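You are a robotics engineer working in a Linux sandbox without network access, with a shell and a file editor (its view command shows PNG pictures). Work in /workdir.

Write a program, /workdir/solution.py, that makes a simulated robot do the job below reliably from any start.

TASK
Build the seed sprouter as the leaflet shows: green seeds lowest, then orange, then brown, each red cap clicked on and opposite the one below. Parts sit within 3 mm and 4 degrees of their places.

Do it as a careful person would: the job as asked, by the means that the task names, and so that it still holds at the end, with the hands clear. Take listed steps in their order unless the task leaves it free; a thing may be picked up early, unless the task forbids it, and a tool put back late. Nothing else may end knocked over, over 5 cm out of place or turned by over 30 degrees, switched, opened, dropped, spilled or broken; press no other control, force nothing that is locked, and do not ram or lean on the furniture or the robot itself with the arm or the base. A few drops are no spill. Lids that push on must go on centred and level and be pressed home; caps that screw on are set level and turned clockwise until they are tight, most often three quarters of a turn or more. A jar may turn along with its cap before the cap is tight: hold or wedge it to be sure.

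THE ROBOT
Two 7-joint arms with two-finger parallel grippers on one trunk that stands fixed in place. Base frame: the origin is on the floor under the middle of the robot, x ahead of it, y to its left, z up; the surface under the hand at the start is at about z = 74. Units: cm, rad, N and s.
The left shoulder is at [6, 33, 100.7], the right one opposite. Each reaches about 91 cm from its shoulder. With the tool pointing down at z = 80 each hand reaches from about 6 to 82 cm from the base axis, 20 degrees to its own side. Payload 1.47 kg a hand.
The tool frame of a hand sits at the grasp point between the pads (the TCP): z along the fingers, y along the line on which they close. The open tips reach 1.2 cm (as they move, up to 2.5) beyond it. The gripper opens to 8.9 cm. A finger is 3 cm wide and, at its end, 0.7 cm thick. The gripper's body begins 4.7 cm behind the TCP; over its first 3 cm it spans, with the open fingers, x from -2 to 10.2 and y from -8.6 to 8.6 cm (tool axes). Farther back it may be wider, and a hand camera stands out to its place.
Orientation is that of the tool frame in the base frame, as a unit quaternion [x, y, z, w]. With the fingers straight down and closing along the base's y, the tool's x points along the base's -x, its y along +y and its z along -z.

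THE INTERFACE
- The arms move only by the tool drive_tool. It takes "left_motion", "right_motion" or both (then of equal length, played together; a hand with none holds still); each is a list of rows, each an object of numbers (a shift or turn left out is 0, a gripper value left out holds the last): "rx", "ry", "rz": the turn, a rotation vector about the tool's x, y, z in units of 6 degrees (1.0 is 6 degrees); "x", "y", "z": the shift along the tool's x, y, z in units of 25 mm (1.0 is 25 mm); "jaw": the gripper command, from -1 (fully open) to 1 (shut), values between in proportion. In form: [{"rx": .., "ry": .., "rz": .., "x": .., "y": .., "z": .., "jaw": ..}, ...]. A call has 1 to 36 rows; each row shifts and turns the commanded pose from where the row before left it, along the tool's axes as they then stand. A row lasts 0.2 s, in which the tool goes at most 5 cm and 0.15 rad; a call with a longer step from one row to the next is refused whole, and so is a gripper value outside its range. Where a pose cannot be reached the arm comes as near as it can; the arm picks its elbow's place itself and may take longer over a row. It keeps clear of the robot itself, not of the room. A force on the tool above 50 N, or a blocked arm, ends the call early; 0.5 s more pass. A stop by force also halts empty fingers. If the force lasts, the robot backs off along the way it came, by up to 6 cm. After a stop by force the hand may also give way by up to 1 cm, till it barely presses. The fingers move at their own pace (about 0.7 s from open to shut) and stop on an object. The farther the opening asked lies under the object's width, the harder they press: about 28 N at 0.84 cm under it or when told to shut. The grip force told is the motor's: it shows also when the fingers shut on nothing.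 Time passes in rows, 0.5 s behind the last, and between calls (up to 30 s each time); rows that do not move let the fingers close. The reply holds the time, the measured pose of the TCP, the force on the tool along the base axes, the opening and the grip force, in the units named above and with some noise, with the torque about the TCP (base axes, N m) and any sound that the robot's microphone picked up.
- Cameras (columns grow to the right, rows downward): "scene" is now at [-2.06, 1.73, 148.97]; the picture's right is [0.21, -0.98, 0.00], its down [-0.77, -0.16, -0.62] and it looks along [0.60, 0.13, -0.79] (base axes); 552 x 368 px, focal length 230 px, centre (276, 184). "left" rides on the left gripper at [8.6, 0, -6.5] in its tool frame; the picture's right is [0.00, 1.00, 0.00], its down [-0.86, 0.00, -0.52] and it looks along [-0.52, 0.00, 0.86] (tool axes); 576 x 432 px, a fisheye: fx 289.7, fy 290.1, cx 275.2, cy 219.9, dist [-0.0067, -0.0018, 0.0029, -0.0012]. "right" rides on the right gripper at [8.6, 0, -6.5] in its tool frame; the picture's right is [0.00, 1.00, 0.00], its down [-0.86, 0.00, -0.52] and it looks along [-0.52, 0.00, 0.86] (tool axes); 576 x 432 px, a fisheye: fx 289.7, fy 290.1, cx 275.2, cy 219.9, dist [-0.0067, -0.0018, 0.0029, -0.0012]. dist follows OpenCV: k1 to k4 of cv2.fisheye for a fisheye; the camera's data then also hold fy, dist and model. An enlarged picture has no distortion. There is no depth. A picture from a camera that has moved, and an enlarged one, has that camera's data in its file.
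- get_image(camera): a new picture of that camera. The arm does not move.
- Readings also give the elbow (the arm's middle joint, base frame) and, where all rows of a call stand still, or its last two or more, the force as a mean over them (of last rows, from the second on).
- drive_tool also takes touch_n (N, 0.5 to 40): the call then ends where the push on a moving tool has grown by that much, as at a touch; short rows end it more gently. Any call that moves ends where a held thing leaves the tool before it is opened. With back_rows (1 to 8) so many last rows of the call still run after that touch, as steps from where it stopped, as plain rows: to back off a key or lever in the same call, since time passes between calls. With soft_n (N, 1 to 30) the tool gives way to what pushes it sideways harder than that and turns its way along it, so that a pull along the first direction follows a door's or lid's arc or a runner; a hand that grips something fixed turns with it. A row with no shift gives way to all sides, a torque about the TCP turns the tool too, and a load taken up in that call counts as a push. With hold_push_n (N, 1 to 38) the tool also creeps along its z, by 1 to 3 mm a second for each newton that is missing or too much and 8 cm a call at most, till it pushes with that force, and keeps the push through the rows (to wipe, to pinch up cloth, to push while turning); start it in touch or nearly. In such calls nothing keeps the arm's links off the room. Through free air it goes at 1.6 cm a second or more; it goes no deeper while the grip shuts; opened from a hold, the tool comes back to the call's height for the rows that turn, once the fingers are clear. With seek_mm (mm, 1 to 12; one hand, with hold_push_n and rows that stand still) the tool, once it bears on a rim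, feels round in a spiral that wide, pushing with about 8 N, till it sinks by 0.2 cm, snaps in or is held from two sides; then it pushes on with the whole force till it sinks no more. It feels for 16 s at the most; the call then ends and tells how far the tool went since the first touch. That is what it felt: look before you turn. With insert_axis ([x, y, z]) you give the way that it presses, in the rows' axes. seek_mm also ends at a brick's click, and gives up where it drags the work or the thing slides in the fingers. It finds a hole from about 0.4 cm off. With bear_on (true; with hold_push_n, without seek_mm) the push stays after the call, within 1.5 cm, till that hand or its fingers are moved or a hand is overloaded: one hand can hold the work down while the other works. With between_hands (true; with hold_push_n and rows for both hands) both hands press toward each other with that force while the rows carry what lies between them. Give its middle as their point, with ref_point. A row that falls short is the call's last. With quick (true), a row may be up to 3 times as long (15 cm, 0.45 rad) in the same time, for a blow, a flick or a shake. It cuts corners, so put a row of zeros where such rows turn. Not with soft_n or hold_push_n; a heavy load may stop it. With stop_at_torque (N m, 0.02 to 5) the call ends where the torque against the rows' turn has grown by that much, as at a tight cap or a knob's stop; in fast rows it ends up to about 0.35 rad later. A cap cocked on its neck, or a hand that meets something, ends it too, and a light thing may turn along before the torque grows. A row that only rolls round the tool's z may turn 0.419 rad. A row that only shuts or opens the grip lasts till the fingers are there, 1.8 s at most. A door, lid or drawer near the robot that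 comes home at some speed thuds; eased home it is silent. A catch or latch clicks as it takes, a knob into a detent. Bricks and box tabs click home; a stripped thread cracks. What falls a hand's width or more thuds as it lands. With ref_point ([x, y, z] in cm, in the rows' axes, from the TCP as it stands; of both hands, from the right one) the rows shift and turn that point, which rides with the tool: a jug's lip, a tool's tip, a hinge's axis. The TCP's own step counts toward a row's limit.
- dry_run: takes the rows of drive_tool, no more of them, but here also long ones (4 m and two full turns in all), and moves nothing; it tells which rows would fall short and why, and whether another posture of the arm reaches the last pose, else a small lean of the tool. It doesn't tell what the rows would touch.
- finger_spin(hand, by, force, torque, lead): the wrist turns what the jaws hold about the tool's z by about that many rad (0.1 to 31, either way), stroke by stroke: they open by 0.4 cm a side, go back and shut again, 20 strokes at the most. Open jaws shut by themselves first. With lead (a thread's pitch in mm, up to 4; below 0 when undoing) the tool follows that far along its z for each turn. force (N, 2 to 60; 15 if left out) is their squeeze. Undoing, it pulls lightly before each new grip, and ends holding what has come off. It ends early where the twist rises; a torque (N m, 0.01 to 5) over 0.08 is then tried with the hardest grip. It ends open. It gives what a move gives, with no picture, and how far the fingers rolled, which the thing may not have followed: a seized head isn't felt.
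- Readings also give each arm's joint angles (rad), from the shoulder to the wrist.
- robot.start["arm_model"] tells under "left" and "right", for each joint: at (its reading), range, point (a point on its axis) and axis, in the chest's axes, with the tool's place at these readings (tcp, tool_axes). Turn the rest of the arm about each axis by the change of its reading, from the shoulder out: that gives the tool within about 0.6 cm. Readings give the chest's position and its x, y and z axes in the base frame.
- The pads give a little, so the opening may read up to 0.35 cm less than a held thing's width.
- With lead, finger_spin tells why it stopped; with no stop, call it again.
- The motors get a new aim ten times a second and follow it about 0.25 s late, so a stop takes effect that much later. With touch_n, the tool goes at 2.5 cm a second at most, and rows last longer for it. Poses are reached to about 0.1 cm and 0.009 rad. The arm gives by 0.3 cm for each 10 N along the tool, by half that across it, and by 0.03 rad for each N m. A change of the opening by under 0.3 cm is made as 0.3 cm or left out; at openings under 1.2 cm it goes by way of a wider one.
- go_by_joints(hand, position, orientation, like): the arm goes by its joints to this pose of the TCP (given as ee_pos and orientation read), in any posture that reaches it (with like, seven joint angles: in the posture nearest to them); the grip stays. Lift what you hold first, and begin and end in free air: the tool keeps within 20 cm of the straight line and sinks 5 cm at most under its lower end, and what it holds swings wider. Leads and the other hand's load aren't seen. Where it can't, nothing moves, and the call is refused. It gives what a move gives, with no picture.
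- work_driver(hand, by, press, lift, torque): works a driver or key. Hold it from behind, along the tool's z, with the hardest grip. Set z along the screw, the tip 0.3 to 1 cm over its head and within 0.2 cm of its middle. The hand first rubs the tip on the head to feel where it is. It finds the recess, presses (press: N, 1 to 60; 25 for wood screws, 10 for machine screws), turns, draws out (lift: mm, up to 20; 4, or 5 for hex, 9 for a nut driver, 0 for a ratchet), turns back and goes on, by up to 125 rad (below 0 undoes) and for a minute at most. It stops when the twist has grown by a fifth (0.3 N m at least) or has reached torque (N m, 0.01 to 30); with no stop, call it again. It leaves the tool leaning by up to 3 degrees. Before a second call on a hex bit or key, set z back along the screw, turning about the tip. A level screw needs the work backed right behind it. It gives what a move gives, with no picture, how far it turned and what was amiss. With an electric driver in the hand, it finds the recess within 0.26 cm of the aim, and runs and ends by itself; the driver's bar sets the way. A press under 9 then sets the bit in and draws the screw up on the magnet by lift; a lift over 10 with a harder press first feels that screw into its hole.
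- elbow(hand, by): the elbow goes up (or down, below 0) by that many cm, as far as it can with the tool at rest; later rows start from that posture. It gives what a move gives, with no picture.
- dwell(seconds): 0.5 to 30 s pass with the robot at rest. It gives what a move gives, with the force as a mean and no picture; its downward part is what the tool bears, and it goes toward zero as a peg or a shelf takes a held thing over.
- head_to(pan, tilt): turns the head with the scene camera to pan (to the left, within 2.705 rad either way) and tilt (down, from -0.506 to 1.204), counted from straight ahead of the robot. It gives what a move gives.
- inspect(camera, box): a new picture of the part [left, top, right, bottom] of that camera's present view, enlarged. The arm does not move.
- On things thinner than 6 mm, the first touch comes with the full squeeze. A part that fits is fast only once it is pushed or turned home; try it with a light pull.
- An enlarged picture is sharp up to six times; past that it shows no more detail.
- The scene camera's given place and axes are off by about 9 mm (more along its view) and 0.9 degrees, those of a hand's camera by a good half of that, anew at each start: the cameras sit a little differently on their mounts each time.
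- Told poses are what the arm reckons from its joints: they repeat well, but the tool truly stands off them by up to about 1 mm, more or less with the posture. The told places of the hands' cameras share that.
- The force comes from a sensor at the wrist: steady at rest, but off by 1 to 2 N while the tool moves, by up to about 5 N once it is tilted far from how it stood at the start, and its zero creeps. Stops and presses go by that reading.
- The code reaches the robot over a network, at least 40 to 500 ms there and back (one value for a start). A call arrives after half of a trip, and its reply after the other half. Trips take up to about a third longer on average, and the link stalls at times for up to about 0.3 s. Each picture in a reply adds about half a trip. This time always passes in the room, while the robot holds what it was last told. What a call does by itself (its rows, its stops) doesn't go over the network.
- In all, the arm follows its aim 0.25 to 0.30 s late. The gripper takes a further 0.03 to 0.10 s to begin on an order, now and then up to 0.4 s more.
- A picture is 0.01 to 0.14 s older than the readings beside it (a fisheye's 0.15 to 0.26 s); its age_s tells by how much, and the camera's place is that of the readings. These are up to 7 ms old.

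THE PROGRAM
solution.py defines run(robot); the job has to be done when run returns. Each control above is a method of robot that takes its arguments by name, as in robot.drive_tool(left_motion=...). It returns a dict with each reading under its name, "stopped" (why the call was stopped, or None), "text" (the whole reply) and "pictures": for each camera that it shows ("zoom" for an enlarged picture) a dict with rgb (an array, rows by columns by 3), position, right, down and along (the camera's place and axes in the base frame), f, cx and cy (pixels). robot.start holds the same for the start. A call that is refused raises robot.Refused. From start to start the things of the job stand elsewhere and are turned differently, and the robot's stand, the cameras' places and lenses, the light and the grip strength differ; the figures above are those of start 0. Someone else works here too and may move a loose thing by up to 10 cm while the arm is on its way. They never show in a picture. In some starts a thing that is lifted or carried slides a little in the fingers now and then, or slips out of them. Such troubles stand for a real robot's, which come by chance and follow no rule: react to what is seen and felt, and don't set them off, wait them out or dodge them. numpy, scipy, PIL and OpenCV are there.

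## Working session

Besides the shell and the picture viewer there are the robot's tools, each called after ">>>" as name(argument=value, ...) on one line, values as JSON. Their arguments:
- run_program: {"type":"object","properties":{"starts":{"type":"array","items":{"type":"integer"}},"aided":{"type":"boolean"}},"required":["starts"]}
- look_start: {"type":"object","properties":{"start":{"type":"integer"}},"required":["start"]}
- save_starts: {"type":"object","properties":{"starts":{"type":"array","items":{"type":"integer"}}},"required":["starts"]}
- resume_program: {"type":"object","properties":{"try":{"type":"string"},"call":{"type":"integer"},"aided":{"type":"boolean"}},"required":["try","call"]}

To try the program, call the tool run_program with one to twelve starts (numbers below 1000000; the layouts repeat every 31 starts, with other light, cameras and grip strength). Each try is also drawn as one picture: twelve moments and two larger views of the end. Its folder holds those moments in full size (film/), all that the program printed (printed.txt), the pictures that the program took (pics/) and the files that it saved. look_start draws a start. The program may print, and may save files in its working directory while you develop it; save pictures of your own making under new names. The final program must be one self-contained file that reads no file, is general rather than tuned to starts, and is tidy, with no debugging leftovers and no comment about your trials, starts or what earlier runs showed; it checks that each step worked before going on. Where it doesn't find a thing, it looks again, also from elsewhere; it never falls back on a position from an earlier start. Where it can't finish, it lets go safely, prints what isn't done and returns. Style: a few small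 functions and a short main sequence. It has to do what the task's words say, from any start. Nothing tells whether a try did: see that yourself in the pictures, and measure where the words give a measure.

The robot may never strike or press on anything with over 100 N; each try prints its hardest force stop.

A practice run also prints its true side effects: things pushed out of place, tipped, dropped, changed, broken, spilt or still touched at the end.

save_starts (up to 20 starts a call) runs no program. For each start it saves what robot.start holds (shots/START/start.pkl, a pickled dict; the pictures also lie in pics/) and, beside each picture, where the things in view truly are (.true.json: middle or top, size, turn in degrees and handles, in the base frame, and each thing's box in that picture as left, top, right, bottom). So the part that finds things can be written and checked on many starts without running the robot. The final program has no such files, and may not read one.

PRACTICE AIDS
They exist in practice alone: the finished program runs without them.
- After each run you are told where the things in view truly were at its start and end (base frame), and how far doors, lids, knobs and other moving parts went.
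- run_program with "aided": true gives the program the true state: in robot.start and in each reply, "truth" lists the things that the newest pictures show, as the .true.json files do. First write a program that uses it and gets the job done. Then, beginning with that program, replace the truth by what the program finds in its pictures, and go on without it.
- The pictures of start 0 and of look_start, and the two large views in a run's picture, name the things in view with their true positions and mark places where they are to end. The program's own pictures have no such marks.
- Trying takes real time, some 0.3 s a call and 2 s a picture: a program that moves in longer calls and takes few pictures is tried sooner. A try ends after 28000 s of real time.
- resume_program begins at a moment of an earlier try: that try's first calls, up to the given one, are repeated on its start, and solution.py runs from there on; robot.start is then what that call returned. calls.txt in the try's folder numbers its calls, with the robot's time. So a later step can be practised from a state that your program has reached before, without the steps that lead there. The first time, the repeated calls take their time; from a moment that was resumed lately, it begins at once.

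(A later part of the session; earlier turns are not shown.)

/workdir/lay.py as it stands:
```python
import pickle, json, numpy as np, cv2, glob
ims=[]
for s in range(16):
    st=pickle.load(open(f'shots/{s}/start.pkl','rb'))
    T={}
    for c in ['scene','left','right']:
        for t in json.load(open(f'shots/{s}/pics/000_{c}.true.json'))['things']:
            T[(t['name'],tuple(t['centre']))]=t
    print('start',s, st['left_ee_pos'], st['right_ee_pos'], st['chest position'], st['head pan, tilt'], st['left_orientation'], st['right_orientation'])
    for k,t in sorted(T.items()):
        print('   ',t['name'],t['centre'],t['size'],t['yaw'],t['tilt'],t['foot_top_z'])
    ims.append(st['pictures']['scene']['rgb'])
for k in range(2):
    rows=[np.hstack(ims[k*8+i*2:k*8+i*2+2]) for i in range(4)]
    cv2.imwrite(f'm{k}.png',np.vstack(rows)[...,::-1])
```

View /workdir/m0.png

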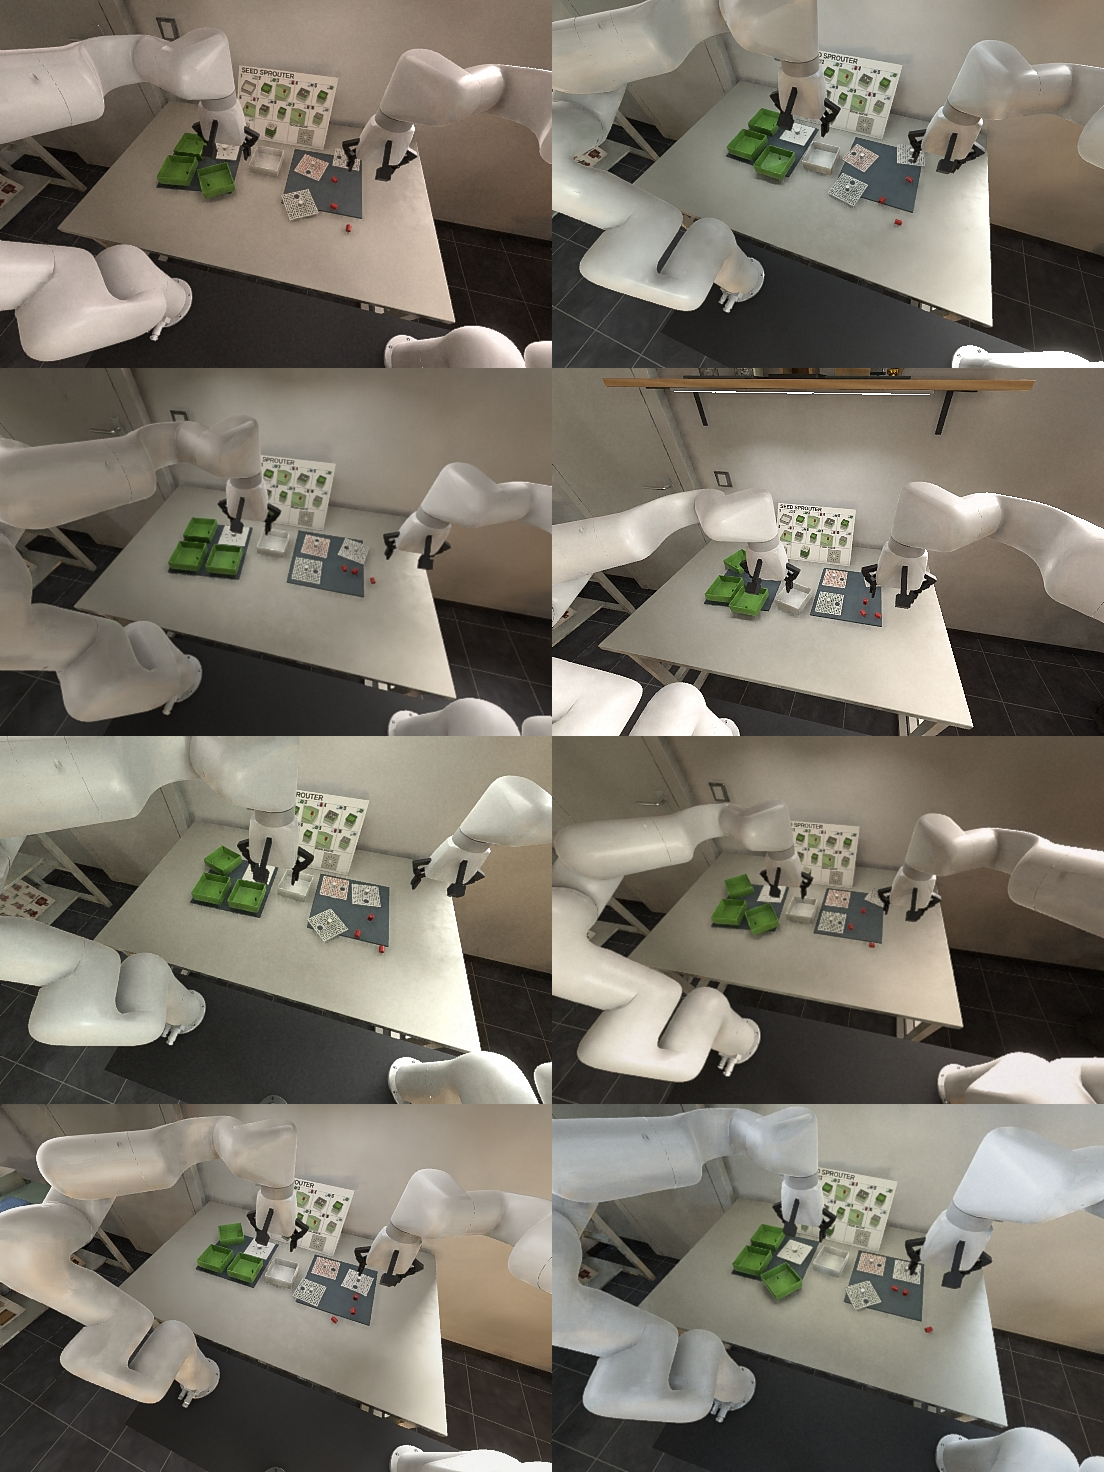

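```bash
cd /workdir; python3 lay.py > lay.txt; sed -n '121,400p' lay.txt | sed 's/\[11.1, 11.1, 2.6\]//; s/\[12.0, 12.0, 4.6\]//; s/\[1.8, 1.8, 2.4\]//; s/\[12.0, 12.0, ...\]//; s/\[7[0-9]\.[0-9], 7[0-9]\.[0-9]\]$//' | grep -v board | awk '/^start/{printf "\n%s %s:", $1,$2; next}{printf "%s;", $0}' | sed 's/  */ /g; s/seed grid//g; s/sprouting //g; s/sprouter //g; s/siphon //g'
```

```text
start 9: bean  [53.3, 6.2, 76.1] -90.0 0 ; drip bowl [54.6, 22.4, 76.2] -1.0 0 ; lentil  [68.7, 6.2, 76.1] -90.0 0 ; radish  [68.0, -7.2, 76.1] -171.0 0 ; cap [40.6, -10.8, 74.9] -41.0 90 ; cap [53.8, -3.0, 75.7] -85.0 90 ; cap [58.9, -4.7, 75.7] -155.0 90 ; lid [68.7, 39.8, 76.4] -90.0 0 ; tier [46.6, 39.0, 77.1] 120.0 0 ; tier [53.3, 55.2, 77.1] -90.0 0 ; tier [67.3, 57.7, 77.1] -1.0 0 ;
start 10: bean  [49.1, 14.2, 76.1] 101.0 0 ; drip bowl [57.3, 28.6, 76.2] -90.0 0 ; lentil  [68.7, 11.2, 76.1] -90.0 0 ; radish  [72.7, -7.1, 76.1] 10.0 0 ; cap [48.4, -17.6, 74.9] -144.0 88 ; cap [51.5, 2.0, 75.7] -1.0 90 ; cap [59.1, -4.1, 75.7] 145.0 90 ; lid [68.4, 45.8, 76.4] -89.0 0 ; tier [48.3, 46.2, 77.1] -1.0 0 ; tier [52.9, 61.1, 77.1] -89.0 0 ; tier [72.3, 64.4, 77.1] -103.0 0 ;
start 11: bean  [53.3, 11.2, 76.1] -90.0 0 ; drip bowl [54.5, 27.0, 76.2] -7.0 0 ; lentil  [70.5, 11.8, 76.1] -98.0 0 ; radish  [72.1, -4.6, 76.1] 0.0 0 ; cap [42.1, 8.9, 74.9] 144.0 89 ; cap [44.4, -6.3, 74.9] -89.0 89 ; cap [56.3, -4.2, 76.0] -90.0 0 ; lid [64.2, 43.2, 76.4] -90.0 0 ; tier [48.8, 43.1, 77.1] -90.0 0 ; tier [48.8, 58.5, 77.1] -90.0 0 ; tier [64.9, 60.6, 77.1] 5.0 0 ;
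start 12: bean  [53.3, -3.8, 76.1] -90.0 0 ; drip bowl [57.5, 13.0, 76.2] -90.0 0 ; lentil  [70.7, -2.0, 76.1] -81.0 0 ; radish  [73.0, -21.0, 76.1] 38.0 0 ; cap [44.1, -7.9, 74.9] 163.0 89 ; cap [48.0, -24.2, 75.7] -21.0 90 ; cap [58.8, -16.2, 75.7] 46.0 90 ; lid [65.4, 32.1, 76.4] -82.0 0 ; tier [47.1, 28.3, 77.1] -24.0 0 ; tier [47.9, 45.2, 77.1] -82.0 0 ; tier [65.4, 49.8, 77.1] -120.0 0 ;
start 13: bean  [53.0, 2.0, 76.1] -91.0 0 ; drip bowl [59.2, 17.0, 76.2] -91.0 0 ; lentil  [66.1, 3.1, 76.1] 180.0 0 ; radish  [71.4, -17.7, 76.1] -22.0 0 ; cap [50.2, -19.2, 75.7] 3.0 90 ; cap [53.8, -8.5, 75.7] 18.0 90 ; cap [56.4, -17.3, 75.7] -84.0 90 ; lid [64.5, 33.0, 76.4] -91.0 0 ; tier [49.1, 33.1, 77.1] -91.0 0 ; tier [49.3, 48.5, 77.1] -91.0 0 ; tier [66.8, 50.4, 77.1] -52.0 0 ;
start 14: bean  [51.6, -6.8, 76.1] 92.0 0 ; drip bowl [58.7, 8.4, 76.2] -15.0 0 ; lentil  [68.7, -8.8, 76.1] -90.0 0 ; radish  [68.6, -27.3, 76.1] -73.0 0 ; cap [43.6, -35.2, 74.9] -114.0 88 ; cap [56.3, -24.2, 76.0] -90.0 0 ; cap [56.3, -17.4, 75.7] -30.0 90 ; lid [65.0, 28.6, 76.4] -81.0 0 ; tier [46.8, 24.5, 77.1] 11.0 0 ; tier [47.5, 41.5, 77.1] -81.0 0 ; tier [67.3, 44.2, 77.1] -101.0 0 ;
start 15: bean  [47.7, 2.4, 76.1] 93.0 0 ; drip bowl [56.1, 18.2, 76.2] -88.0 0 ; lentil  [66.7, 0.0, 76.1] 91.0 0 ; radish  [68.1, -13.2, 76.1] -89.0 0 ; cap [51.5, -10.4, 75.7] 95.0 90 ; cap [54.2, -19.9, 75.7] 21.0 90 ; cap [59.1, -8.7, 75.7] -145.0 90 ; lid [68.7, 34.8, 76.4] -90.0 0 ; tier [50.1, 33.8, 77.1] -24.0 0 ; tier [53.3, 50.2, 77.1] -90.0 0 ; tier [71.3, 54.6, 77.1] 67.0 0 ;
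```

```bash
cd /workdir; cat > base.py <<'EOF'
import numpy as np, cv2, pickle, time
from scipy.spatial.transform import Rotation as Rot

def down(yaw, tilt=0.0):
    """Tool pointing down, camera behind it looking toward `yaw` (deg); tilt>0 lifts the camera side."""
    return (Rot.from_euler('z', yaw, degrees=True) * Rot.from_euler('y', 180 + tilt, degrees=True)).as_matrix()

class Arm:
    def __init__(s, robot, name):
        s.robot, s.name = robot, name
        s.take(robot.start)
    def take(s, r):
        s.r = r
        s.p = np.array(r[s.name+'_ee_pos'], float)
        s.R = Rot.from_quat(r[s.name+'_orientation']).as_matrix()
        return r
    def rows(s, way, step=4.0, turn=0.14, jaw=None):
        p, R = s.p, s.R
        out = []
        for q, Q in way:
            q = np.array(q, float)
            rv = Rot.from_matrix(R.T @ Q).as_rotvec()
            n = max(1, int(np.ceil(max(np.linalg.norm(q-p)/step, np.linalg.norm(rv)/turn))))
            for i in range(n):
                Ri = R @ Rot.from_rotvec(rv*i/n).as_matrix()
                d = Ri.T @ (q-p)/n/2.5
                w = np.degrees(rv/n)/6
                row = dict(zip(['x','y','z','rx','ry','rz'], map(float, [*d, *w])))
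                if jaw is not None: row['jaw'] = jaw
                out.append(row)
            p, R = q, Q
        return out
    def go(s, *way, step=4.0, turn=0.14, jaw=None, **kw):
        rows = s.rows(way, step, turn, jaw)
        for i in range(0, len(rows), 36):
            t=time.time()
            r = s.take(s.robot.drive_tool(**{s.name+'_motion': rows[i:i+36]}, **kw))
        q, Q = way[-1]
        print(s.name, 'go', np.round(q,2), 'err', np.round(s.p-q,2), np.round(np.degrees(Rot.from_matrix(s.R@Q.T).as_rotvec()),2), 'stop', r['stopped'], 'pics', list(r['pictures']), 'q', r[s.name+'_joint angles'], 'F', r[s.name+'_wrist_force'], 't %.1f'%(time.time()-t))
        return r
    def jaw(s, j, n=1):
        r = s.take(s.robot.drive_tool(**{s.name+'_motion': [{'jaw': j}]*n}))
        print('jaw', j, r[s.name+'_opening'], r[s.name+'_grip_force'], r[s.name+'_wrist_force'])
        return r
EOF
cat > exp.py <<'EOF'
def run(robot):
    L, R = Arm(robot,'left'), Arm(robot,'right')
    print(down(0), down(0,30))
    r = L.go(([55,18,100], down(0,-45)))
    print(r['text'])
    robot.inspect(camera='left', box=[120,20,440,330])
    robot.inspect(camera='left', box=[130,120,290,280])
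    robot.inspect(camera='left', box=[270,120,430,280])
    L.go(([45,30,100], down(0)))
    L.go(([49,35,88], down(20)))
    robot.inspect(camera='left', box=[160,100,400,340])
    L.go(([49,35,88], down(110)))
    robot.inspect(camera='left', box=[160,100,400,340])
    L.go(([66,38,88], down(90)))
    robot.inspect(camera='left', box=[160,100,400,340])
    L.go(([64,18,88], down(90)))
    robot.inspect(camera='left', box=[160,100,400,340])
    L.go(([45,40,100], down(90)))
    R.go(([48.2,-10.8,82], down(-24)))
    robot.inspect(camera='right', box=[226,150,326,250])
    R.go(([48.2,-10.8,82], down(-114)))
    robot.inspect(camera='right', box=[226,150,326,250])
    R.go(([48.2,-10.8,82], down(-204)))
    robot.inspect(camera='right', box=[226,150,326,250])
    R.go(([48.2,-10.8,82], down(-294)))
    robot.inspect(camera='right', box=[226,150,326,250])
    R.go(([47,2,86], down(-180)))
    robot.inspect(camera='right', box=[160,100,400,340])
    R.jaw(1)
    R.jaw(0.5)
    R.jaw(0)
    rows = R.rows([([70,-10,80], down(-90)),([70,-10,80], down(20)),([70,-10,80], down(90))], step=100, turn=1.5)
    r = robot.dry_run(right_motion=rows)
    print(r)
EOF
cat base.py exp.py > solution.py
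```

```text
(no output)
```

>>> run_program(starts=[0])

```text
start 0: the program ran to its end; ended at 40 s after 28 calls; force stops 0; side effects: none; picture: runs/003_start0/film.png
truly, at the start (base frame, cm): drip bowl middle [64.2, 18.5, 76.2], turned -92.0 degrees; sprouting tier middle [50.3, 51.8, 77.1], turned -83.0 degrees; bean seed grid middle [46.8, 1.7, 76.1], turned 28.0 degrees; sprouting tier middle [49.0, 35.1, 77.1], turned 124.0 degrees; lentil seed grid middle [66.2, -0.4, 76.1], turned 163.0 degrees; sprouting tier middle [64.4, 52.0, 77.1], turned 3.0 degrees; radish seed grid middle [74.4, -14.8, 76.1], turned 87.0 degrees; sprouter lid middle [67.5, 38.4, 76.4], turned -83.0 degrees; siphon cap middle [48.2, -10.8, 75.7], turned 66.0 degrees; siphon cap middle [41.0, -16.6, 74.9], turned -98.0 degrees; siphon cap middle [60.9, -10.1, 75.7], turned 48.0 degrees; seed board middle [61.0, -6.5, 74.4], turned -90.0 degrees; tier board middle [58.9, 45.1, 74.4], turned -83.0 degrees
truly, at the end (base frame, cm): drip bowl middle [64.2, 18.5, 76.2], turned -92.0 degrees; sprouting tier middle [50.3, 51.8, 77.1], turned -83.0 degrees; bean seed grid middle [46.8, 1.7, 76.1], turned 28.0 degrees; sprouting tier middle [49.0, 35.1, 77.1], turned 124.0 degrees; lentil seed grid middle [66.2, -0.4, 76.1], turned 163.0 degrees; sprouting tier middle [64.4, 52.0, 77.1], turned 3.0 degrees; radish seed grid middle [74.4, -14.8, 76.1], turned 87.0 degrees; sprouter lid middle [67.5, 38.4, 76.4], turned -83.0 degrees; siphon cap middle [48.2, -10.8, 75.7], turned 66.0 degrees; siphon cap middle [41.0, -16.6, 74.9], turned -98.0 degrees; siphon cap middle [60.9, -10.1, 75.7], turned 48.0 degrees; seed board middle [61.0, -6.5, 74.4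], turned -90.0 degrees; tier board middle [58.9, 45.1, 74.4], turned -83.0 degrees; sprouter leaflet middle [88.0, 16.7, 87.3], turned -91.0 degrees
w: [9.3, -39.7, 129.49]
left joints allow a turn about the tool's z of: [1.047, -6.283]
chest position: [-0.02, 0.01, 100.71]
chest axes: [[1.0, 0.0, 0.0], [0.0, 1.0, -0.0001], [0.0, 0.0001, 1.0]]
head pan, tilt: [0.211, 0.904]
left go [ 45  30 100] err [-0.1  -0.03  0.03] [-0.23 -0.46 -0.23] stop None pics [] q [0.565, -0.326, -0.435, 2.244, -0.143, 1.19, -2.941] F [0.1, -0.3, -0.1] t 1.4
left go [49 35 88] err [-0.04  0.2  -0.12] [0.26 0.51 0.15] stop None pics [] q [0.489, -0.005, -0.538, 2.316, -0.009, 0.838, -2.833] F [-0.1, 0.0, -0.3] t 1.0
left go [49 35 88] err [ 0.02 -0.07  0.06] [ 0.03 -0.16  0.36] stop None pics [] q [0.447, -0.016, -0.49, 2.325, -0.012, 0.827, -1.251] F [0.3, 0.1, 0.0] t 1.8
left go [66 38 88] err [ 0.   -0.12  0.09] [ 0.24  0.08 -0.16] stop None pics [] q [0.264, 0.564, -0.435, 1.574, 0.257, 1.063, -1.812] F [0.2, 0.4, 0.0] t 1.4
left go [64 18 88] err [0.02 0.1  0.06] [-0.08 -0.08 -0.16] stop None pics [] q [0.548, 0.541, -0.37, 1.593, 0.22, 1.047, -1.457] F [0.0, 0.0, -0.1] t 1.5
left go [ 45  40 100] err [-0.01 -0.13 -0.12] [-0.    0.   -0.16] stop None pics [] q [0.456, -0.319, -0.564, 2.222, -0.18, 1.199, -1.592] F [-0.1, 0.1, 0.0] t 2.0
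right go [ 48.2 -10.8  82. ] err [-0.02 -0.04  0.07] [ 0.02  0.11 -0.37] stop None pics [] q [1.347, 0.377, -0.888, 2.183, 0.429, 0.763, -2.541] F [-0.3, -0.1, 0.0] t 1.5
right go [ 48.2 -10.8  82. ] err [ 0.01 -0.03 -0.06] [ 0.12 -0.19  0.08] stop None pics [] q [1.58, 0.56, -1.154, 2.162, 0.698, 0.859, -1.161] F [0.1, 0.0, 0.0] t 2.1
right go [ 48.2 -10.8  82. ] err [-0.01  0.01  0.04] [-0.16 -0.2  -0.13] stop None pics [] q [1.709, 0.833, -1.36, 2.126, 0.974, 1.059, 0.244] F [-0.1, 0.1, 0.1] t 2.0
right go [ 48.2 -10.8  82. ] err [0.03 0.03 0.  ] [-0.12  0.19  0.08] stop None pics [] q [1.738, 1.045, -1.471, 2.101, 1.143, 1.237, 1.724] F [0.0, 0.2, 0.3] t 1.8
right go [47  2 86] err [-0.06 -0.05  0.07] [ 0.23 -0.11  0.46] stop None pics [] q [1.737, 0.805, -1.269, 1.861, 0.855, 1.152, 0.148] F [0.1, -0.2, 0.1] t 2.3
jaw 1 0.0 23.0 [0.2, 0.0, 0.1]
jaw 0.5 2.2 0.0 [0.3, 0.0, 0.0]
jaw 0 4.48 0.0 [0.1, 0.1, 0.0]
{'stopped': None, 'text': 'right hand would fall short: row 5 (row 5: joint 7 at its end (1 is at the shoulder); short by 0.0 cm and 0.838 rad; another posture of the arm reaches the last pose)', 'right hand would fall short': 'row 5 (row 5: joint 7 at its end (1 is at the shoulder); short by 0.0 cm and 0.838 rad; another posture of the arm reaches the last pose)', 'pictures': {}}
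```

```bash
cd /workdir; head -32 runs/003_start0/printed.txt | cut -c1-250; ls runs/003_start0/pics | grep png; cat > mont.py <<'EOF'
import sys, cv2, numpy as np
# mont.py out ncols size files...
out, nc, sz = sys.argv[1], int(sys.argv[2]), int(sys.argv[3])
ims=[]
for f in sys.argv[4:]:
    im=cv2.imread(f); k=sz/max(im.shape[:2]); im=cv2.resize(im,None,fx=k,fy=k,interpolation=cv2.INTER_AREA if k<1 else cv2.INTER_CUBIC)
    cv2.putText(im,f.split('/')[-1][:-4],(3,14),0,0.45,(0,255,255),1); ims.append(im)
H=max(i.shape[0] for i in ims); W=max(i.shape[1] for i in ims)
ims=[cv2.copyMakeBorder(i,0,H-i.shape[0],0,W-i.shape[1],0) for i in ims]
while len(ims)%nc: ims.append(np.zeros_like(ims[0]))
cv2.imwrite(out,np.vstack([np.hstack(ims[i:i+nc]) for i in range(0,len(ims),nc)]))
EOF
cd runs/003_start0/pics; F=($(ls *zoom.png)); python3 /workdir/mont.py /workdir/a.png 2 576 ${F[1]} ${F[2]}; python3 /workdir/mont.py /workdir/b.png 2 576 ${F[@]:3:4};  python3 /workdir/mont.py /workdir/c.png 3 400 ${F[@]:7:5}
```

```text
[[-1.0000000e+00  0.0000000e+00  1.2246468e-16]
 [ 0.0000000e+00  1.0000000e+00  0.0000000e+00]
 [-1.2246468e-16  0.0000000e+00 -1.0000000e+00]] [[-0.8660254  0.        -0.5      ]
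 [ 0.         1.         0.       ]
 [ 0.5        0.        -0.8660254]]
left go [ 55  18 100] err [ 0.05  0.   -0.03] [0.   0.18 0.  ] stop None pics [] q [0.3, -0.216, -0.028, 2.456, -0.969, 0.239, -1.997] F [1.2, 0.2, -0.1] t 1.2
time: 1.8
left_ee_pos: [55.05, 18.0, 99.97]
left_orientation: [0.0, 0.924, 0.0, 0.381]
left_wrist_force: [1.2, 0.2, -0.1]
left_moment: [-0.03, 0.1, -0.02]
left_opening: 8.88
left_grip_force: 0.0
left_joint angles: [0.3, -0.216, -0.028, 2.456, -0.969, 0.239, -1.997]
left_elbow: [4.89, 33.5, 130.4]
right_ee_pos: [43.86, -14.74, 102.78]
right_orientation: [-0.001, 1.0, 0.0, 0.0]
right_wrist_force: [0.0, 0.2, 0.1]
right_moment: [-0.03, 0.01, 0.0]
right_opening: 8.88
right_grip_force: 0.0
right_joint angles: [1.454, -0.328, -0.881, 2.066, -0.262, 1.297, -2.47]
right_elbow: [9.3, -39.7, 129.49]
left joints allow a turn about the tool's z of: [1.047, -6.283]
chest position: [-0.02, 0.01, 100.71]
chest axes: [[1.0, 0.0, 0.0], [0.0, 1.0, -0.0001], [0.0, 0.0001, 1.0]]
head pan, tilt: [0.211, 0.904]
left go [ 45  30 100] err [-0.1  -0.03  0.03] [-0.23 -0.46 -0.23] stop None pics [] q [0.565, -0.326, -0.435, 2.244, -0.143, 1.19, -2.941] F [0.1, -0.3, -0.1] t 1.4
left go [49 35 88] err [-0.04  0.2  -0.12] [0.26 0.51 0.15] stop None pics [] q [0.489, -0.005, -0.538, 2.316, -0.009, 0.838, -2.833] F [-0.1, 0.0, -0.3] t 1.0
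left go [49 35 88] err [ 0.02 -0.07  0.06] [ 0.03 -0.16  0.36] stop None pics [] q [0.447, -0.016, -0.49, 2.325, -0.012, 0.827, -1.251] F [0.3, 0.1, 0.0] t 1.8
left go [66 38 88] err [ 0.   -0.12  0.09] [ 0.24  0.08 -0.16] stop None pics [] q [0.264, 0.564, -0.435, 1.574, 0.257, 1.063, -1.812] F [0.2, 0.4, 0.0] t 1.4
left go [64 18 88] err [0.02 0.1  0.06] [-0.08 -0.08 -0.16] stop None pics [] q [0.548, 0.541, -0.37, 1.593, 0.22, 1.047, -1.457] F [0.0, 0.0, -0.1] t 1.5
000_left.png
000_right.png
000_scene.png
002_zoom.png
003_zoom.png
004_zoom.png
008_zoom.png
010_zoom.png
013_zoom.png
015_zoom.png
019_zoom.png
022_zoom.png
024_zoom.png
027_zoom.png
029_zoom.png
```

View /workdir/a.png

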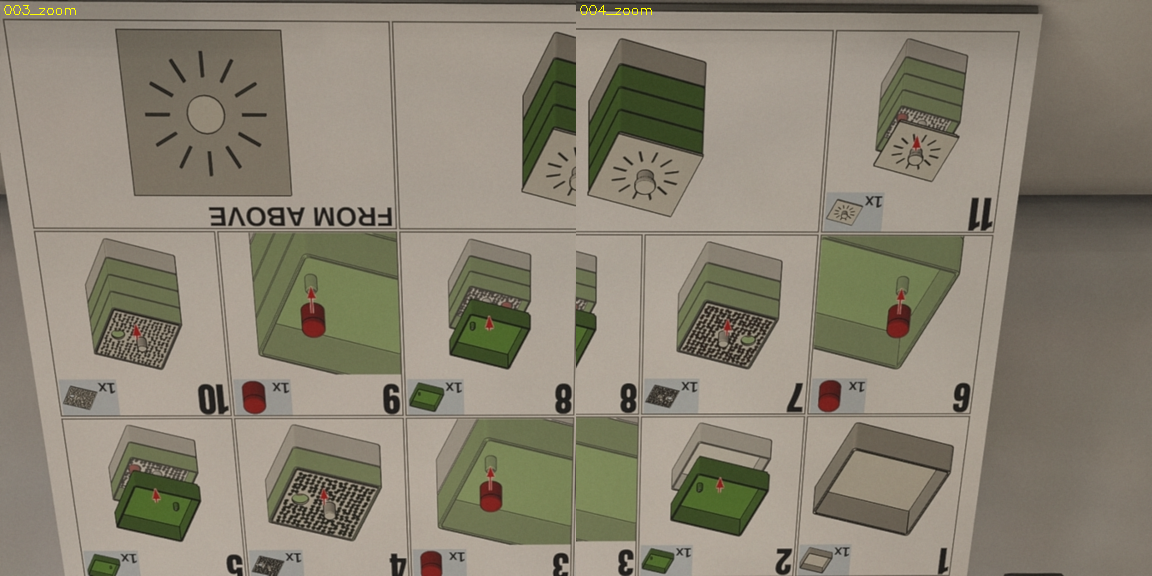

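View /workdir/b.png

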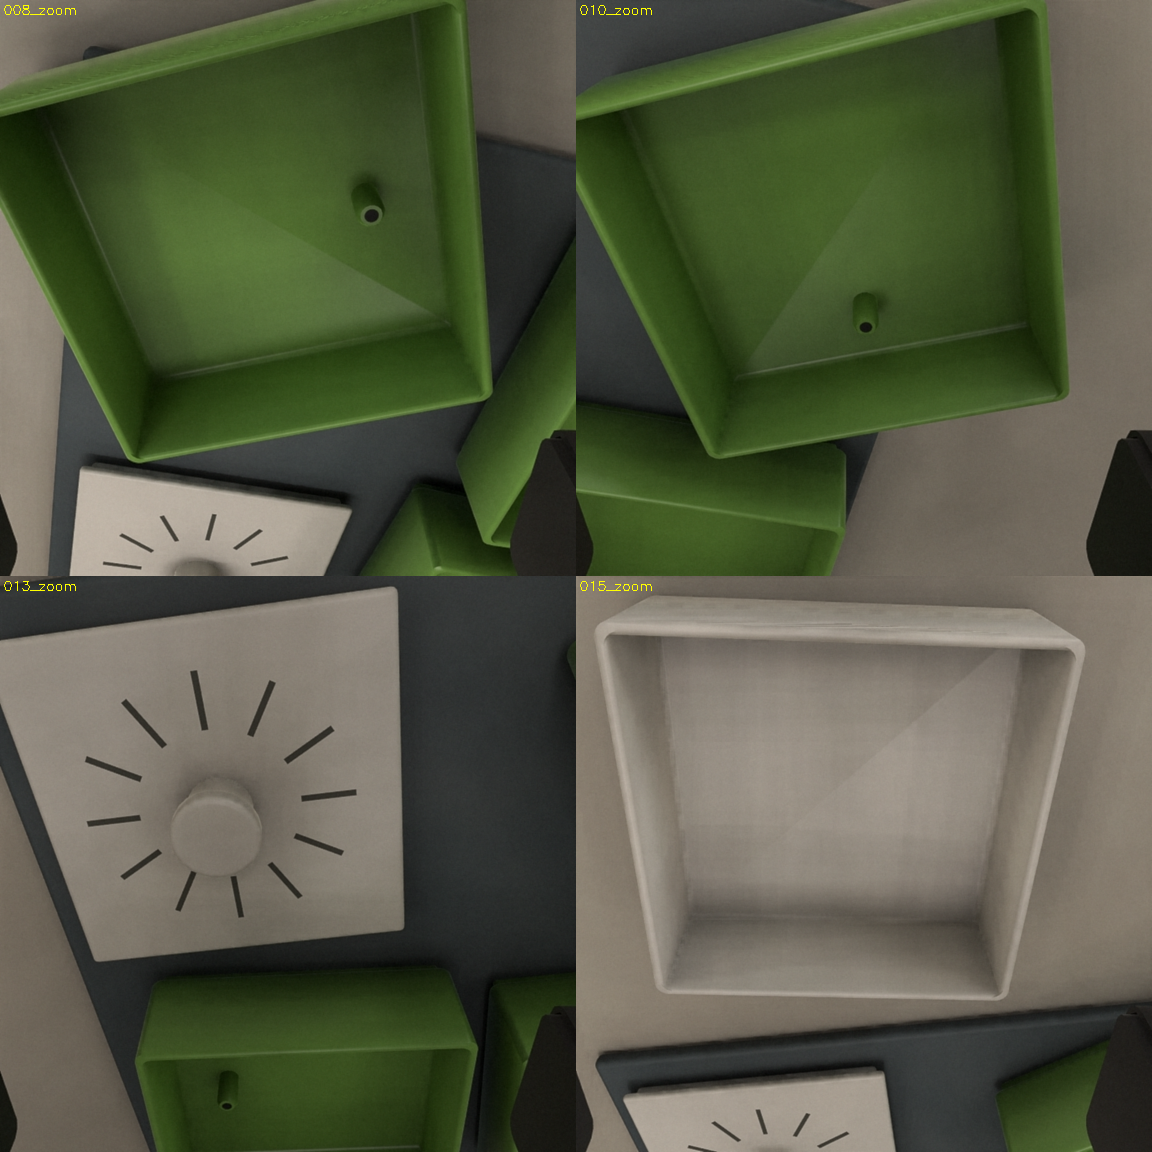

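View /workdir/c.png

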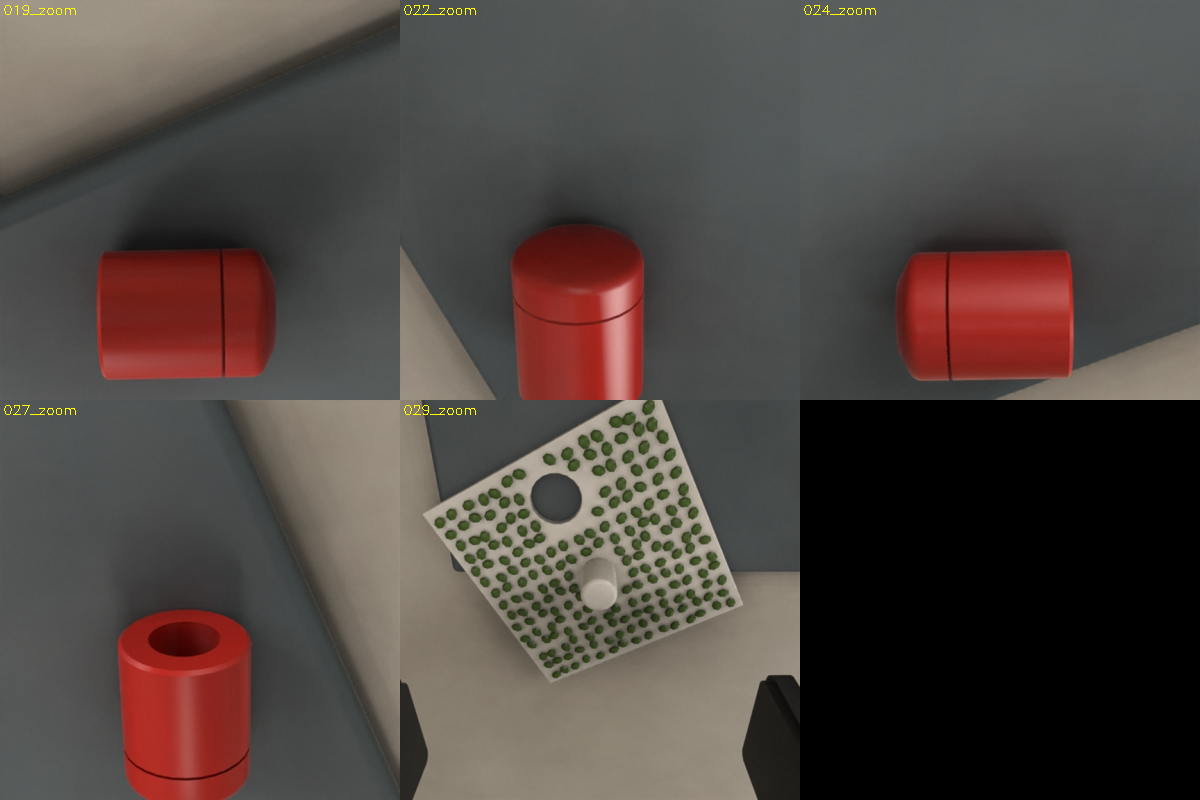

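```bash
cd /workdir; cat > exp.py <<'EOF'
def campose(target, yaw, tilt, dist):
    R = down(yaw, tilt)
    along = R @ np.array([-0.518,0,0.855])
    cam = np.array(target) - dist*along
    return cam - R @ np.array([8.6,0,-6.5]), R
def run(robot):
    L, R = Arm(robot,'left'), Arm(robot,'right')
    T=([50,30,92], down(90))
    L.go(T)
    for i in range(3):
        r=L.take(robot.dwell(seconds=0.5)); print('dwell', r['left_ee_pos'], r['left_orientation'])
    for i in range(3):
        r=L.take(robot.drive_tool(left_motion=[{}])); print('zero', r['left_ee_pos'], r['left_orientation'])
    for i in range(5): L.go(T)
    for i in range(4):
        r=L.take(robot.drive_tool(left_motion=[{'z':0.02}])); print('z.5mm', r['left_ee_pos'], r['left_orientation'])
    for i in range(4):
        r=L.take(robot.drive_tool(left_motion=[{'x':0.02}])); print('x.5mm', r['left_ee_pos'], r['left_orientation'])
    for i in range(4):
        r=L.take(robot.drive_tool(left_motion=[{'z':0.2}]*4+[{}]*2)); print('z2cm', r['left_ee_pos'], r['left_orientation'])
        r=L.take(robot.drive_tool(left_motion=[{'z':-0.2}]*4+[{}]*2)); print('z-2cm', r['left_ee_pos'], r['left_orientation'])
    R.go(([40,-35,103], down(-60)))
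    for tgt in [(49,35.1,78),(64.2,18.5,78),(67.5,38.4,76),(46.8,1.7,75)]:
        for yaw,tilt,d in [(40,15,24),(130,25,22),(220,5,26),(310,15,22)][::1 if tgt[0] in (49,67.5) else -1]:
            L.go(campose(tgt,yaw,tilt,d)); robot.dwell(seconds=0.5)
            robot.get_image(camera='left')
    L.go(([38,20,92], down(60)))
    L.go(([40,20,80], down(60,-32))); robot.dwell(seconds=0.5)
    robot.get_image(camera='left')
    robot.inspect(camera='left', box=[200,120,400,320])
    robot.get_image(camera='scene')
EOF
cat base.py exp.py > solution.py
```

```text
(no output)
```

>>> run_program(starts=[0], aided=true)

```text
start 0: the program ran to its end; ended at 116 s after 83 calls; force stops 0; side effects: none; picture: runs/004_start0/film.png
truly, at the start (base frame, cm): drip bowl middle [64.2, 18.5, 76.2], turned -92.0 degrees; sprouting tier middle [50.3, 51.8, 77.1], turned -83.0 degrees; bean seed grid middle [46.8, 1.7, 76.1], turned 28.0 degrees; sprouting tier middle [49.0, 35.1, 77.1], turned 124.0 degrees; lentil seed grid middle [66.2, -0.4, 76.1], turned 163.0 degrees; sprouting tier middle [64.4, 52.0, 77.1], turned 3.0 degrees; radish seed grid middle [74.4, -14.8, 76.1], turned 87.0 degrees; sprouter lid middle [67.5, 38.4, 76.4], turned -83.0 degrees; siphon cap middle [48.2, -10.8, 75.7], turned 66.0 degrees; siphon cap middle [41.0, -16.6, 74.9], turned -98.0 degrees; siphon cap middle [60.9, -10.1, 75.7], turned 48.0 degrees; seed board middle [61.0, -6.5, 74.4], turned -90.0 degrees; tier board middle [58.9, 45.1, 74.4], turned -83.0 degrees
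truly, at the end (base frame, cm): drip bowl middle [64.2, 18.5, 76.2], turned -92.0 degrees; sprouting tier middle [50.3, 51.8, 77.1], turned -83.0 degrees; bean seed grid middle [46.8, 1.7, 76.1], turned 28.0 degrees; sprouting tier middle [49.0, 35.1, 77.1], turned 124.0 degrees; lentil seed grid middle [66.2, -0.4, 76.1], turned 163.0 degrees; sprouting tier middle [64.4, 52.0, 77.1], turned 3.0 degrees; radish seed grid middle [74.4, -14.8, 76.1], turned 87.0 degrees; sprouter lid middle [67.5, 38.4, 76.4], turned -83.0 degrees; siphon cap middle [48.2, -10.8, 75.7], turned 66.0 degrees; siphon cap middle [41.0, -16.6, 74.9], turned -98.0 degrees; siphon cap middle [60.9, -10.1, 75.7], turned 48.0 degrees; tier board middle [58.9, 45.1, 74.4], turned -83.0 degrees; seed board middle [61.0, -6.5, 74.4], turned -90.0 degrees
truly, parts that move: light switch rocker turns from -7 (shut) to 7 (open) degrees: -7 at the start, -7 to -7 on the way, -7 at the end
left go [49.31 34.73 90.61] err [-0.03 -0.02 -0.1 ] [-0.03  0.24  0.  ] stop None pics [] q [-0.052, 0.087, 0.108, 2.103, -0.22, 1.145, 2.433] F [0.3, 0.0, 0.2] t 1.7
left go [64.51 18.13 90.61] err [-0.06 -0.01  0.08] [ 0.16  0.15 -0.13] stop None pics [] q [0.206, 0.728, 0.162, 1.154, -0.241, 1.501, 2.653] F [0.0, 0.4, 0.7] t 1.3
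left go [66.86 20.74 94.09] err [-0.01 -0.09 -0.09] [ 0.13 -0.32 -0.2 ] stop None pics [] q [-0.089, 0.525, 0.414, 1.464, -0.305, 1.152, 1.082] F [0.6, -0.5, -0.9] t 1.9
left go [62.48 20.54 90.34] err [ 0.01 -0.08  0.15] [-0.31  0.04  0.02] stop None pics [] q [-0.768, 0.401, 0.97, 2.063, -0.054, 0.517, -0.721] F [0.5, -0.4, 0.1] t 1.8
left go [64.14 18.45 92.53] err [ 0.06  0.1  -0.1 ] [ 0.11 -0.05  0.08] stop None pics [] q [-0.438, 0.873, 1.019, 1.251, -0.48, 1.485, -1.95] F [-0.2, -0.1, 0.0] t 1.9
left go [67.44 38.35 90.53] err [-0.    0.05  0.05] [-0.1  -0.1   0.25] stop None pics [] q [-0.606, 0.981, 0.941, 1.025, -0.543, 1.613, -2.285] F [0.2, 0.0, 0.0] t 1.2
left go [65.78 40.44 88.34] err [-0.08  0.04 -0.05] [-0.19 -0.04 -0.11] stop None pics [] q [-1.028, 0.606, 0.916, 1.855, -0.117, 0.689, -1.044] F [0.7, -0.5, 0.4] t 1.7
left go [70.16 40.64 92.09] err [ 0.11 -0.11 -0.05] [ 0.3   0.23 -0.17] stop None pics [] q [-0.344, 0.623, 0.344, 1.358, -0.281, 1.138, 0.742] F [0.3, 0.5, 0.0] t 1.8
left go [67.81 38.03 88.61] err [-0.   -0.08  0.01] [-0.08 -0.13  0.02] stop None pics [] q [0.0, 0.738, -0.009, 1.199, -0.199, 1.374, 2.318] F [0.3, 0.0, 0.2] t 1.8
left go [47.11  1.33 87.61] err [ 0.1   0.1  -0.01] [ 0.08 -0.33 -0.02] stop None pics [] q [0.469, 0.464, 0.25, 1.67, -0.164, 1.281, 3.046] F [0.2, 0.7, 0.0] t 1.7
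left go [49.46  3.94 91.09] err [-0.   -0.03  0.05] [-0.17  0.18 -0.08] stop None pics [] q [0.225, 0.236, 0.424, 1.941, -0.215, 0.977, 1.456] F [0.3, 0.3, 0.0] t 1.7
left go [45.08  3.74 87.34] err [-0.02  0.03  0.  ] [0.13 0.24 0.21] stop None pics [] q [0.106, 0.01, 0.548, 2.494, 0.38, 0.234, -0.569] F [0.5, -0.2, -0.7] t 1.8
left go [46.74  1.65 89.53] err [-0.   -0.03 -0.01] [ 0.17 -0.26 -0.02] stop None pics [] q [-0.005, 0.332, 0.623, 1.909, 0.065, 1.03, -1.88] F [0.3, -0.1, -0.3] t 1.8
left go [38 20 92] err [-0.04  0.01 -0.01] [-0.43  0.28  0.1 ] stop None pics [] q [-0.126, -0.414, 0.482, 2.541, 0.237, 0.984, -1.906] F [0.5, -0.3, 0.1] t 1.0
left go [40 20 80] err [ 0.06 -0.07  0.02] [ 0.   -0.24 -0.42] stop None pics [] q [-0.578, 0.171, 1.199, 2.545, -1.002, 0.895, -0.684] F [0.7, 0.6, 0.7] t 0.9
```

```bash
cd /workdir; head -34 runs/004_start0/printed.txt | cut -c1-100; cd runs/004_start0/pics; F=($(ls *.png | tail -n +4)); echo ${F[@]}; python3 /workdir/mont.py /workdir/a.png 2 576 ${F[1]} ${F[5]} ${F[16]} ${F[17]}
```

```text
left go [50 30 92] err [ 0.02 -0.01  0.08] [ 0.16 -0.    0.16] stop None pics [] q [0.386, -0.044, -
dwell [50.01, 29.97, 92.03] [-0.707, 0.708, 0.001, 0.0]
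dwell [50.0, 29.97, 92.0] [-0.707, 0.708, 0.001, 0.0]
dwell [50.0, 29.97, 92.0] [-0.707, 0.708, 0.001, 0.0]
zero [49.99, 29.97, 92.0] [-0.707, 0.708, 0.001, 0.0]
zero [50.0, 29.97, 92.0] [-0.707, 0.708, 0.001, 0.0]
zero [50.0, 29.97, 92.0] [-0.707, 0.708, 0.001, 0.0]
left go [50 30 92] err [ 0.   -0.03  0.  ] [ 0.08  0.08 -0.08] stop None pics [] q [0.386, -0.04, -0
left go [50 30 92] err [-0.01 -0.03  0.  ] [ 0.08  0.08 -0.08] stop None pics [] q [0.386, -0.04, -0
left go [50 30 92] err [0.07 0.12 0.01] [-0.41 -0.08  0.49] stop None pics [] q [0.382, -0.04, -0.31
left go [50 30 92] err [ 0.   -0.02  0.02] [ 0.08  0.08 -0.08] stop None pics [] q [0.386, -0.04, -0
left go [50 30 92] err [ 0.   -0.01  0.02] [ 0.08  0.08 -0.08] stop None pics [] q [0.386, -0.04, -0
z.5mm [49.99, 29.96, 91.91] [-0.707, 0.708, 0.001, 0.0]
z.5mm [49.99, 29.96, 91.91] [-0.707, 0.708, 0.001, 0.0]
z.5mm [49.98, 29.98, 91.82] [-0.707, 0.708, 0.001, 0.0]
z.5mm [49.97, 29.98, 91.82] [-0.707, 0.708, 0.001, 0.0]
x.5mm [49.97, 29.98, 91.83] [-0.707, 0.708, 0.001, 0.0]
x.5mm [50.02, 29.87, 91.81] [-0.707, 0.708, 0.001, 0.0]
x.5mm [50.02, 29.89, 91.81] [-0.707, 0.708, 0.001, 0.0]
x.5mm [49.93, 29.75, 91.84] [-0.707, 0.708, 0.001, 0.0]
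z2cm [49.95, 29.75, 89.82] [-0.707, 0.708, 0.001, 0.0]
z-2cm [49.98, 29.75, 91.8] [-0.707, 0.708, 0.001, 0.0]
z2cm [49.96, 29.76, 89.78] [-0.707, 0.708, 0.001, 0.0]
z-2cm [49.99, 29.77, 91.83] [-0.707, 0.708, 0.001, 0.0]
z2cm [49.95, 29.77, 89.82] [-0.707, 0.708, 0.001, 0.0]
z-2cm [49.97, 29.77, 91.82] [-0.707, 0.708, 0.001, 0.0]
z2cm [49.99, 29.77, 89.77] [-0.706, 0.708, 0.0, 0.003]
z-2cm [49.93, 29.8, 91.83] [-0.706, 0.708, 0.0, 0.003]
right go [ 40 -35 103] err [-0.03  0.04 -0.04] [ 0.24 -0.27 -0.1 ] stop None pics [] q [0.892, -0.68
left go [48.94 35.05 92.53] err [ 0.02 -0.07 -0.07] [ 0.08 -0.06 -0.14] stop None pics [] q [0.258, 
left go [47.28 37.14 90.34] err [0.03 0.03 0.  ] [-0.3   0.01 -0.13] stop None pics [] q [0.141, -0.
left go [51.66 37.34 94.09] err [-0.03  0.05  0.07] [0.1  0.03 0.54] stop None pics [] q [-0.112, -0
left go [49.31 34.73 90.61] err [-0.03 -0.02 -0.1 ] [-0.03  0.24  0.  ] stop None pics [] q [-0.052,
left go [64.51 18.13 90.61] err [-0.06 -0.01  0.08] [ 0.16  0.15 -0.13] stop None pics [] q [0.206, 
039_left.png 043_left.png 046_left.png 050_left.png 053_left.png 057_left.png 061_left.png 064_left.png 068_left.png 072_left.png 075_left.png 079_left.png 083_left.png 086_left.png 090_left.png 094_left.png 098_left.png 099_zoom.png 100_scene.png
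```

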